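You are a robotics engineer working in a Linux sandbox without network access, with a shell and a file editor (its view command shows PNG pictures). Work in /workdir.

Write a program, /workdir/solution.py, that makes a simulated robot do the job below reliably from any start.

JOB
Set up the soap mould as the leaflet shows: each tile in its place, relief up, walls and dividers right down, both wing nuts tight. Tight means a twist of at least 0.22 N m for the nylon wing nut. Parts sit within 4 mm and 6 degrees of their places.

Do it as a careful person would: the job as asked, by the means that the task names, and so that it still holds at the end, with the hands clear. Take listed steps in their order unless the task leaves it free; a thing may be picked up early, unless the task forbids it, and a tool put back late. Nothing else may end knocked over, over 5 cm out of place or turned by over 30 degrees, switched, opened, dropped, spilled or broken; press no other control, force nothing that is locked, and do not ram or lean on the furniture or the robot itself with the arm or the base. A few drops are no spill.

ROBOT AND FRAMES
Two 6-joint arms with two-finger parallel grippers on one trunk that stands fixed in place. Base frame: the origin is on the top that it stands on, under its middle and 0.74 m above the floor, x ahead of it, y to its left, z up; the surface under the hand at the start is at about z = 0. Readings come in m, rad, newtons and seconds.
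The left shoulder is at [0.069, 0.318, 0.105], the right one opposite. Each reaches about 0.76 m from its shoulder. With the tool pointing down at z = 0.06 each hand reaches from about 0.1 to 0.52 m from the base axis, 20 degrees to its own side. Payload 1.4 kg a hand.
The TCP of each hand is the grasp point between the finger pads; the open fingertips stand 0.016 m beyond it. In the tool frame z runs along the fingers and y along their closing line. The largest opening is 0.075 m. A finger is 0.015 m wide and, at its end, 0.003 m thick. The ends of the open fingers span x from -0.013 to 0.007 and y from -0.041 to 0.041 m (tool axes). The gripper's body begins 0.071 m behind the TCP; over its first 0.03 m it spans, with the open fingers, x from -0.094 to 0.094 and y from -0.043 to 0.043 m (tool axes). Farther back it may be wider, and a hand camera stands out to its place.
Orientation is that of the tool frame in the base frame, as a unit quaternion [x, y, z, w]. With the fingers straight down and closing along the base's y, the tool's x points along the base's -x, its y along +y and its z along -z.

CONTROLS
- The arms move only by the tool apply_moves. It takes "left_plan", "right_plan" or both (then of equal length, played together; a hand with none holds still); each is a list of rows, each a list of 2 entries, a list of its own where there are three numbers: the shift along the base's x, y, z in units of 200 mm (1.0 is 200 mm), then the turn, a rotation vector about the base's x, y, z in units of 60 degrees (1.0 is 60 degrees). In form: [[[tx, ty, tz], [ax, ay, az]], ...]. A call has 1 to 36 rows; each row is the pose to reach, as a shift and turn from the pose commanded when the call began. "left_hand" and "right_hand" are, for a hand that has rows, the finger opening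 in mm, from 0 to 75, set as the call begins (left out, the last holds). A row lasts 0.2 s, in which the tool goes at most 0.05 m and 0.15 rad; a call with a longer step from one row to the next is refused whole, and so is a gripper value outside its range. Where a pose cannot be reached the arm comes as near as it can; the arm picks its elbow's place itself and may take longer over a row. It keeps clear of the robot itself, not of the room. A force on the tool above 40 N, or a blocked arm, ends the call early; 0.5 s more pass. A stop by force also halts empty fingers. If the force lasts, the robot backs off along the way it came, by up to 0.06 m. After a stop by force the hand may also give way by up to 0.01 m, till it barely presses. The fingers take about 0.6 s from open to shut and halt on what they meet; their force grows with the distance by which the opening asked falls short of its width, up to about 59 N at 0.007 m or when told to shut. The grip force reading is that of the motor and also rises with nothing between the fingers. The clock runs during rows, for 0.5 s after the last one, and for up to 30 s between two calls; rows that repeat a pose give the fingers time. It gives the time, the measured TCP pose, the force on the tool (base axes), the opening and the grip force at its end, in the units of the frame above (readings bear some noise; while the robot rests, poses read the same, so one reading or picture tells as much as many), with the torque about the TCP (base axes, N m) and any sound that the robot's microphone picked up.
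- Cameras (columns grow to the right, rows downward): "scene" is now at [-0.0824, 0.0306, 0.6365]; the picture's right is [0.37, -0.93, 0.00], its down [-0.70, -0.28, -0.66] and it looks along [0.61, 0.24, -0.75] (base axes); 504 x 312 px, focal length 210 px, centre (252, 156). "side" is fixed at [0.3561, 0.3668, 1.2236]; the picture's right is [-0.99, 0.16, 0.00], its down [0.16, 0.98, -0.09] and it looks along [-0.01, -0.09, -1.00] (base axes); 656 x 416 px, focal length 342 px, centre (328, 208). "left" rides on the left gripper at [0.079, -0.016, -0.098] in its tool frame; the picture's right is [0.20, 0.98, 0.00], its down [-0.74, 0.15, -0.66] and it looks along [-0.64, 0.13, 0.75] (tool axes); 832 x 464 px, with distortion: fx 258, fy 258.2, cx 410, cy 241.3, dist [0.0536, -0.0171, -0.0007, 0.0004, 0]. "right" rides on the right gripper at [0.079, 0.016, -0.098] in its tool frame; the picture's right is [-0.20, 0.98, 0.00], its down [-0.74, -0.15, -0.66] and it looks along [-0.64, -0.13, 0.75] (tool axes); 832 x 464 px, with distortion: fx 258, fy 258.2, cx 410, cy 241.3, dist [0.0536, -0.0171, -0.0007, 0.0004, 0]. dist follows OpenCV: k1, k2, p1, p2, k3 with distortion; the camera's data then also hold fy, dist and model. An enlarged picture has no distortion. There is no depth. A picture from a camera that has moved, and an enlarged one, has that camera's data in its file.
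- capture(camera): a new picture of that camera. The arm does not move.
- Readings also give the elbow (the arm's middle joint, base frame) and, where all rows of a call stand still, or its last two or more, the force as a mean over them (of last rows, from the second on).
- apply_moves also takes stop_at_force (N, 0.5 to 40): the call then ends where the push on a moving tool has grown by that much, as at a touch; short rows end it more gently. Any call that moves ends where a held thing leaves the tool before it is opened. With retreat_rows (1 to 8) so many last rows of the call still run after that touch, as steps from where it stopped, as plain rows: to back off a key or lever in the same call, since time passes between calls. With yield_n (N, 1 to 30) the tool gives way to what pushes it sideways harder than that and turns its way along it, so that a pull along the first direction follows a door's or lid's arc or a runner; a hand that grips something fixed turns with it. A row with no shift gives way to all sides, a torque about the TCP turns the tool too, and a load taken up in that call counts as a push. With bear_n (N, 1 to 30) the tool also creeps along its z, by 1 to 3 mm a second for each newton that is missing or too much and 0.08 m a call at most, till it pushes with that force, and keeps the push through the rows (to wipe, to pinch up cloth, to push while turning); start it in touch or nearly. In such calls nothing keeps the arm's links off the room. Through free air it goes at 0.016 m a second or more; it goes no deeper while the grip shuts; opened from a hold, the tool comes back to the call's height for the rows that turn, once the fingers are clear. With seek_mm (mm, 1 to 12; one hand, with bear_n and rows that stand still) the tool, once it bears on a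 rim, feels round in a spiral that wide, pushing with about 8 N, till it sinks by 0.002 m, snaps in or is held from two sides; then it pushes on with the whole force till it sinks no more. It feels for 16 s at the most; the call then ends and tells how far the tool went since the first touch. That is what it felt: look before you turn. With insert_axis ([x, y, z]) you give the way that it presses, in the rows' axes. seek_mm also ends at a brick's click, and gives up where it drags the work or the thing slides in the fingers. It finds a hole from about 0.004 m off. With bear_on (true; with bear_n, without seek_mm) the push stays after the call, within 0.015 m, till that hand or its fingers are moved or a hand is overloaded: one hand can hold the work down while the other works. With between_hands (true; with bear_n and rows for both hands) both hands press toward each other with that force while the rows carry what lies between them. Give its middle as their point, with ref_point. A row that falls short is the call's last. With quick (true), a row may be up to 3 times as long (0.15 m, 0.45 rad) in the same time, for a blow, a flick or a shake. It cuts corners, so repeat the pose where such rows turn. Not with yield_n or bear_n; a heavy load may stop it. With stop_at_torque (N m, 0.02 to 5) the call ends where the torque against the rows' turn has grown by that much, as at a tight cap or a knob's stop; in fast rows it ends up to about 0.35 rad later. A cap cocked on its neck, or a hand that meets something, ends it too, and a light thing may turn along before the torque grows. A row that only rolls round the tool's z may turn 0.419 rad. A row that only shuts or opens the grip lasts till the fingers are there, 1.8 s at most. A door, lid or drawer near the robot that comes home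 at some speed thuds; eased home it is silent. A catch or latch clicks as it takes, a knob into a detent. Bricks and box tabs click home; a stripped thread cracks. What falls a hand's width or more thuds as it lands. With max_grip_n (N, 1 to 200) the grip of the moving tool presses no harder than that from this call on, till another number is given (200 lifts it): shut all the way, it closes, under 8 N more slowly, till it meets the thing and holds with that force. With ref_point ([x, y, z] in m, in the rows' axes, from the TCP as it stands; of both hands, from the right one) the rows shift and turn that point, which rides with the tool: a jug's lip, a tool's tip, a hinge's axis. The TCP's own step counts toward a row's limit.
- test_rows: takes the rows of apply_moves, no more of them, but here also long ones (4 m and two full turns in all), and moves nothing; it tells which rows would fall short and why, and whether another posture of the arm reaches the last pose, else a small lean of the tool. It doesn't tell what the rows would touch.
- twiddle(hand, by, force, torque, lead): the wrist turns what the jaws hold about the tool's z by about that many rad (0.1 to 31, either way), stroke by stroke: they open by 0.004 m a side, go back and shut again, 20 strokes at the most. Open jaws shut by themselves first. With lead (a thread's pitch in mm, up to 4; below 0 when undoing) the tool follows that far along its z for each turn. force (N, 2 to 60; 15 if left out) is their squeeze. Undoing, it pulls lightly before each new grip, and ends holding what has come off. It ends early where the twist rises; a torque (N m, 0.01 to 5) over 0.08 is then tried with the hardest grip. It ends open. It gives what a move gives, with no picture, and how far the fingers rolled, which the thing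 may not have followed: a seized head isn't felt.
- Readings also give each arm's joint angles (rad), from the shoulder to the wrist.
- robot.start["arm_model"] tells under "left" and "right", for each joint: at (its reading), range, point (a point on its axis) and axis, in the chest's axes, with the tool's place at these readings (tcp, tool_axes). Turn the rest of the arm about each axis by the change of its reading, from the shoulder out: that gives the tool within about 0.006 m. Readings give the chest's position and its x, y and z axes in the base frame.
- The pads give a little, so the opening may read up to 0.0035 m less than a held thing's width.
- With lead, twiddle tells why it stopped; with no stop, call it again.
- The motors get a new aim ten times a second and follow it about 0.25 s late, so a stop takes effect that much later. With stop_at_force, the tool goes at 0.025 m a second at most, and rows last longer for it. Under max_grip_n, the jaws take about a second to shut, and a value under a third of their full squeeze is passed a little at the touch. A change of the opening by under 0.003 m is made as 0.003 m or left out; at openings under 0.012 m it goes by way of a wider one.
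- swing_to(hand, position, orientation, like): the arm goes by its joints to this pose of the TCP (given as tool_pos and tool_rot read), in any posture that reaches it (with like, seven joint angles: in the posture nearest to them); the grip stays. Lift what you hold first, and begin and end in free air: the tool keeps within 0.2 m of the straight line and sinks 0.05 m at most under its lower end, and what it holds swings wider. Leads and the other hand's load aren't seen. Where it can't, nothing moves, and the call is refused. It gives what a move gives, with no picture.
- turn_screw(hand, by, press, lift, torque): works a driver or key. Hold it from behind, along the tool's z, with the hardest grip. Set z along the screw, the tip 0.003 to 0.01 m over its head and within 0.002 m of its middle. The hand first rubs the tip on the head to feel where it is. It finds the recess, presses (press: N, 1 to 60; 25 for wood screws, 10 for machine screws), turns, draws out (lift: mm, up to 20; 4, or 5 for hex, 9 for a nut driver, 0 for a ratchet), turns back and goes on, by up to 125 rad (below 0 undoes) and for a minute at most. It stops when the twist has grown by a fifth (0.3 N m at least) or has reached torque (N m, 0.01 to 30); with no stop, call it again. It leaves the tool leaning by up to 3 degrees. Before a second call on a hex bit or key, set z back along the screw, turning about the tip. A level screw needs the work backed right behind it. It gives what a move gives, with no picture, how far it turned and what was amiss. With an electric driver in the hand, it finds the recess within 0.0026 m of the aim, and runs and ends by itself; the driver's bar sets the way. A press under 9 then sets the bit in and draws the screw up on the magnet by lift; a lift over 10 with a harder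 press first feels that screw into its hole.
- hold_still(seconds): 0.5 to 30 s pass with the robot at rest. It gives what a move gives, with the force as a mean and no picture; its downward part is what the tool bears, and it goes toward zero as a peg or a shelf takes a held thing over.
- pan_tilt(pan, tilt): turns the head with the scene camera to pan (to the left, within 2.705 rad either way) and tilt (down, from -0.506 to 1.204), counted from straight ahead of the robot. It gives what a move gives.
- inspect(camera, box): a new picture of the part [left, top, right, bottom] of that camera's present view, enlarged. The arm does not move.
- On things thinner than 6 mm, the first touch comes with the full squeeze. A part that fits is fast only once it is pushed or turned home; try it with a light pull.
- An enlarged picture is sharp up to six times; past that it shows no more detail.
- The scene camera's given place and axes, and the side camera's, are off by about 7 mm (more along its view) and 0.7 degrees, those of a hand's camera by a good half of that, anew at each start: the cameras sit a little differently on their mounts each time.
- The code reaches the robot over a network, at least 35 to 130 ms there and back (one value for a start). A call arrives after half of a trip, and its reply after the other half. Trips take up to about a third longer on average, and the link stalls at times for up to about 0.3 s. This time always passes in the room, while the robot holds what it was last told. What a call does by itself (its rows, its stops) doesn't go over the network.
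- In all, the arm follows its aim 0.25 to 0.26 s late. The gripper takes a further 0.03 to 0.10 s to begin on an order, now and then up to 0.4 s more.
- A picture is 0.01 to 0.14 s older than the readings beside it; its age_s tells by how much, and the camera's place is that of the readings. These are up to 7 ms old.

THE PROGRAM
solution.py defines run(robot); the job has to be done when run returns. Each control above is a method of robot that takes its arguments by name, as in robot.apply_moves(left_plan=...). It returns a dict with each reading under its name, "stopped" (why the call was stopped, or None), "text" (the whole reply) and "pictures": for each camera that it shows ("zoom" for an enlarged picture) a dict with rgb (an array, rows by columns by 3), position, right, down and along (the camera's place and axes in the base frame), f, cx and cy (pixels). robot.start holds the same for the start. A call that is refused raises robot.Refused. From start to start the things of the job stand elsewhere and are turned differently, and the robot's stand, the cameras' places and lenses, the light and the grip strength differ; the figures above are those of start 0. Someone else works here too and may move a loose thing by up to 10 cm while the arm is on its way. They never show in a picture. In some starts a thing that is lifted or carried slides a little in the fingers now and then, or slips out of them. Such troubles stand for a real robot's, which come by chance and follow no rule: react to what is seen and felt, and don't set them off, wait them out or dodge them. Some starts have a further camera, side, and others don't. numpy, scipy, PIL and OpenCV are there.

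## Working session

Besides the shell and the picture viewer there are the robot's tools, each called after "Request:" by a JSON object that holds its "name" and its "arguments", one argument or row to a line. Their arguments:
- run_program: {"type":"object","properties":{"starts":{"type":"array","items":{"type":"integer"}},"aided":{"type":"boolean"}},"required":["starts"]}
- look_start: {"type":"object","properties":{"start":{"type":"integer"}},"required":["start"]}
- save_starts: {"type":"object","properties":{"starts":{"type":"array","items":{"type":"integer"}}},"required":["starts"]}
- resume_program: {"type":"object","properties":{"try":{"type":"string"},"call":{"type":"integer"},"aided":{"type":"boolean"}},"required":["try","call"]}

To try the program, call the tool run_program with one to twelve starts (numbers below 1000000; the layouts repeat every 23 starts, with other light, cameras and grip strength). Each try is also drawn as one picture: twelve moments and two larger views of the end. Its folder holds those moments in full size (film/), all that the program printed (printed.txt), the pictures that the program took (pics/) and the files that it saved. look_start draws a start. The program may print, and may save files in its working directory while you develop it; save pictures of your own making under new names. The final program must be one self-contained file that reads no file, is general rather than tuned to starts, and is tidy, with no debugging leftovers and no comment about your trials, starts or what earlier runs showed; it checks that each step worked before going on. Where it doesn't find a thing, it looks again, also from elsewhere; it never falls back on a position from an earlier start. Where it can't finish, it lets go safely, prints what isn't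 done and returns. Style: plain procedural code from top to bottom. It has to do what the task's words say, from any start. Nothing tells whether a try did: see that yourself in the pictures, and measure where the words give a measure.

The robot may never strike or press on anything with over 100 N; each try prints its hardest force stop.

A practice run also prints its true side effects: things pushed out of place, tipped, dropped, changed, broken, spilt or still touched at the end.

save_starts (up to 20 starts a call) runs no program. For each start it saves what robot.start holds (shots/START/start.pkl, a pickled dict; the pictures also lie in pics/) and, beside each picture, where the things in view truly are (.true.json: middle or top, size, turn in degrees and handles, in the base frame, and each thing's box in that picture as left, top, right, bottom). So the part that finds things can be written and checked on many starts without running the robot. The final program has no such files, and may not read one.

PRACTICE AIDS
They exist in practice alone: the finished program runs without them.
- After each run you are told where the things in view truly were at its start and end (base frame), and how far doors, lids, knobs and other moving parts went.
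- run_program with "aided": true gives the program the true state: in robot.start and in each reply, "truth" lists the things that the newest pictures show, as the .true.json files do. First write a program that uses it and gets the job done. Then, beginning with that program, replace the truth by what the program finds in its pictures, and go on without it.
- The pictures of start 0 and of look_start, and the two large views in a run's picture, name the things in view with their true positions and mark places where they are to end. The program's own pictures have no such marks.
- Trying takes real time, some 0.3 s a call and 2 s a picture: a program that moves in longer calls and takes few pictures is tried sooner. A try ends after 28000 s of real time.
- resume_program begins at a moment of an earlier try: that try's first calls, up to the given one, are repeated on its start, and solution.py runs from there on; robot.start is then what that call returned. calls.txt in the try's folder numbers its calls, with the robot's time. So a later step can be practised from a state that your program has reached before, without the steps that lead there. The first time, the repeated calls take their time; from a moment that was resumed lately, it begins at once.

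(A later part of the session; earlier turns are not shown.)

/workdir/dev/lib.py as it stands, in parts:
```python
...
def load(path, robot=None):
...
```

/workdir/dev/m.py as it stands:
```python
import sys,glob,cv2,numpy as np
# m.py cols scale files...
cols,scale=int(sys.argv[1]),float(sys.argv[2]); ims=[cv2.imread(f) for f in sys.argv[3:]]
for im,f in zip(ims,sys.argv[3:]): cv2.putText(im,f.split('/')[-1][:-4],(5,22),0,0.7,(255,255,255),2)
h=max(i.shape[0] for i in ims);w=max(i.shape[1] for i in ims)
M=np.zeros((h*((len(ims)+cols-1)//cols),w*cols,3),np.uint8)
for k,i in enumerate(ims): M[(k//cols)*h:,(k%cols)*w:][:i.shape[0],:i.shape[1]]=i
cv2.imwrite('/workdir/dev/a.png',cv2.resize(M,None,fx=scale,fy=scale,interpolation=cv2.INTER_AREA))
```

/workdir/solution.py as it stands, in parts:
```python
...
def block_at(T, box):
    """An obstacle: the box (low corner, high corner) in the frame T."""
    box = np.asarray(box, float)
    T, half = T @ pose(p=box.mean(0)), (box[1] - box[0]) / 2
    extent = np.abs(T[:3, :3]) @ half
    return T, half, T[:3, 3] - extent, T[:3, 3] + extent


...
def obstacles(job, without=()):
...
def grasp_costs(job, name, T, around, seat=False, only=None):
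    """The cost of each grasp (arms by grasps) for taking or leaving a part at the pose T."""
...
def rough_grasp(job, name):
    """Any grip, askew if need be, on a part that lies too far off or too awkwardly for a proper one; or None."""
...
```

```bash
cd /workdir && cp solution.py dev/final_075.py && cp -r src dev/src_075 && python dev/m.py 3 0.7 runs/075_*/film/11_*.png && cat > dev/u1.py <<'E'
exec(open('/workdir/dev/lib.py').read())
import pickle,time
runs={}
for r in sorted(glob.glob('runs/0[5-7]*_start*')):
    if glob.glob(r+'/state_00[5-9]*.pkl'): runs[int(r.split('start')[1])%23]=r
for l,r in sorted(runs.items()):
    job=pickle.load(open(sorted(glob.glob(r+'/state_*.pkl'))[0],'rb')); job.setdefault('low things',[])
    for n in list(job['poses']):
        if job['kind'][n] not in ('base','rack','nut'): del job['poses'][n]
    built={**job,'low things':job['low things']+[block_at(job['poses']['base'],[[-0.138,-0.078,0],[0.138,0.078,0.082]])]}
    out=[]
    for n in ('nut 1','nut 2'):
        T=job['poses'][n]
        c=[grasp_costs(j,n,T,obstacles(j,[n])).min() for j in (job,built)]
        g=[(rough_grasp(j,n) or {'cost':np.inf})['cost'] for j in (job,built)] if c[1]>9 else []
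        out.append(f"{n} at {(T[:2,3]*1e3).round()} proper {c[0]:.1f}->{c[1]:.1f} rough {np.round(g,1)}")
    print(l,r[5:],' | '.join(out))
E
time python dev/u1.py
```

```text
0 068_start184 nut 1 at [526. 123.] proper 2.7->2.7 rough [] | nut 2 at [490. 294.] proper 1.3->inf rough [0.7 1. ]
1 071_start162 nut 1 at [445. 164.] proper 0.8->0.8 rough [] | nut 2 at [498.  48.] proper 1.5->1.5 rough []
2 071_start163 nut 1 at [516.  38.] proper 1.9->2.5 rough [] | nut 2 at [518. -62.] proper 1.5->2.2 rough []
3 068_start164 nut 1 at [487. 191.] proper inf->inf rough [0.4 0.4] | nut 2 at [500. 290.] proper 1.1->1.1 rough []
4 071_start165 nut 1 at [484. -14.] proper 2.6->inf rough [1. 1.] | nut 2 at [483. -98.] proper 1.1->1.2 rough []
5 068_start143 nut 1 at [515. 300.] proper 1.7->inf rough [1.4 1.4] | nut 2 at [495. 180.] proper 1.4->inf rough [0.4 0.5]
6 068_start144 nut 1 at [446. -16.] proper inf->inf rough [0.8 1.4] | nut 2 at [436.  57.] proper 1.0->1.0 rough []
7 069_start145 nut 1 at [505.  98.] proper 1.4->1.4 rough [] | nut 2 at [476. -25.] proper 1.2->2.1 rough []
8 069_start146 nut 1 at [ 507. -210.] proper 1.8->1.8 rough [] | nut 2 at [508. -30.] proper 1.8->inf rough [1.2 1.4]
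9 069_start147 nut 1 at [490. -93.] proper 1.0->1.0 rough [] | nut 2 at [511. -27.] proper 1.8->inf rough [1.2 1.2]
10 069_start148 nut 1 at [466. -10.] proper 1.6->1.6 rough [] | nut 2 at [482. 262.] proper 1.4->1.4 rough []
11 069_start149 nut 1 at [534.  29.] proper inf->inf rough [2.1 2.9] | nut 2 at [ 527. -119.] proper 3.5->3.5 rough []
12 069_start150 nut 1 at [406. 127.] proper 1.4->1.4 rough [] | nut 2 at [ 423. -115.] proper 0.9->1.0 rough []
13 070_start151 nut 1 at [488. 230.] proper 1.1->1.1 rough [] | nut 2 at [401. 155.] proper 0.8->2.6 rough []
14 070_start152 nut 1 at [504. 195.] proper 1.7->1.7 rough [] | nut 2 at [519.  32.] proper 1.7->1.7 rough []
15 070_start153 nut 1 at [499. 173.] proper 1.4->inf rough [0.5 0.5] | nut 2 at [471. 125.] proper 1.1->1.1 rough []
16 070_start154 nut 1 at [423.  57.] proper 1.1->2.2 rough [] | nut 2 at [418. -60.] proper 0.9->0.9 rough []
17 070_start155 nut 1 at [459. 228.] proper 0.9->1.4 rough [] | nut 2 at [419.  62.] proper 0.9->0.9 rough []
18 070_start156 nut 1 at [461.   5.] proper 1.1->2.2 rough [] | nut 2 at [494. 135.] proper 2.1->2.1 rough []
19 071_start157 nut 1 at [463. 282.] proper 0.8->1.5 rough [] | nut 2 at [451. 180.] proper 0.9->0.9 rough []
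20 071_start158 nut 1 at [462.  81.] proper 1.1->2.9 rough [] | nut 2 at [513. 295.] proper 2.4->2.4 rough []
21 071_start159 nut 1 at [470. 209.] proper 1.1->1.1 rough [] | nut 2 at [517.  12.] proper 1.4->1.4 rough []
22 068_start183 nut 1 at [509. 105.] proper inf->inf rough [1.4 1.4] | nut 2 at [493.  68.] proper 1.7->1.7 rough []
real	1m34.713s
user	1m28.823s
sys	0m5.238s
```

View /workdir/dev/a.png

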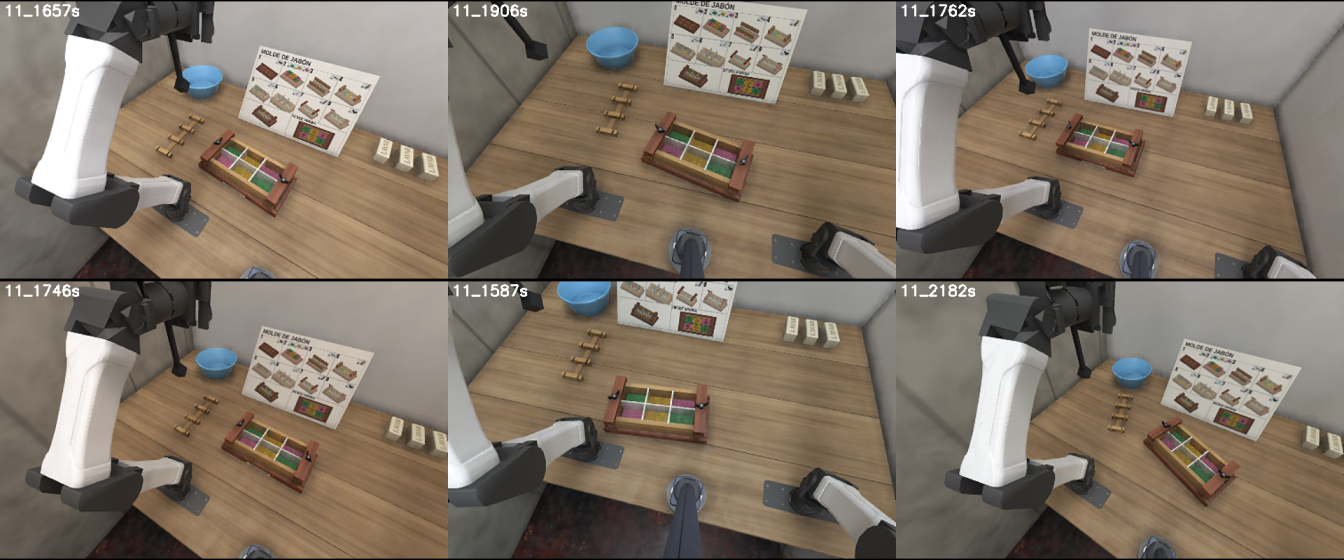

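```bash
cd /workdir && for r in runs/07[345]_*; do cmp -s solution.py $r/solution.py || echo "differs: $r"; done; ls -d runs/07[345]_* | wc -l; cat runs/07[345]_*/printed.txt | grep -v tightened | sed -E 's/the (sun|leaf|flower|block|nut|wall|cleat) (is not where|slipped)/a part \2/' | sort | uniq -c | sort -rn; cat runs/07[345]_*/printed.txt | grep tightened | awk '{print $6}' | sort -n | sed -n '1p;$p'; grep -l Setback runs/07[345]_*/printed.txt | wc -l
```

```text
18
     18 The mould is set up.
      9 Setback: a part is not where it was seen
      5 Setback: no way is found to take the next part
      5 Setback: a part slipped out of the fingers
      4 Setback: the fingers do not get around the cleat
      2 Setback: the fingers shut to 0.0 mm on the nut
      1 Setback: the left arm was stopped on its way: out of reach
      1 Setback: a wall stands too far in for the end block
0.37
0.54
13
```

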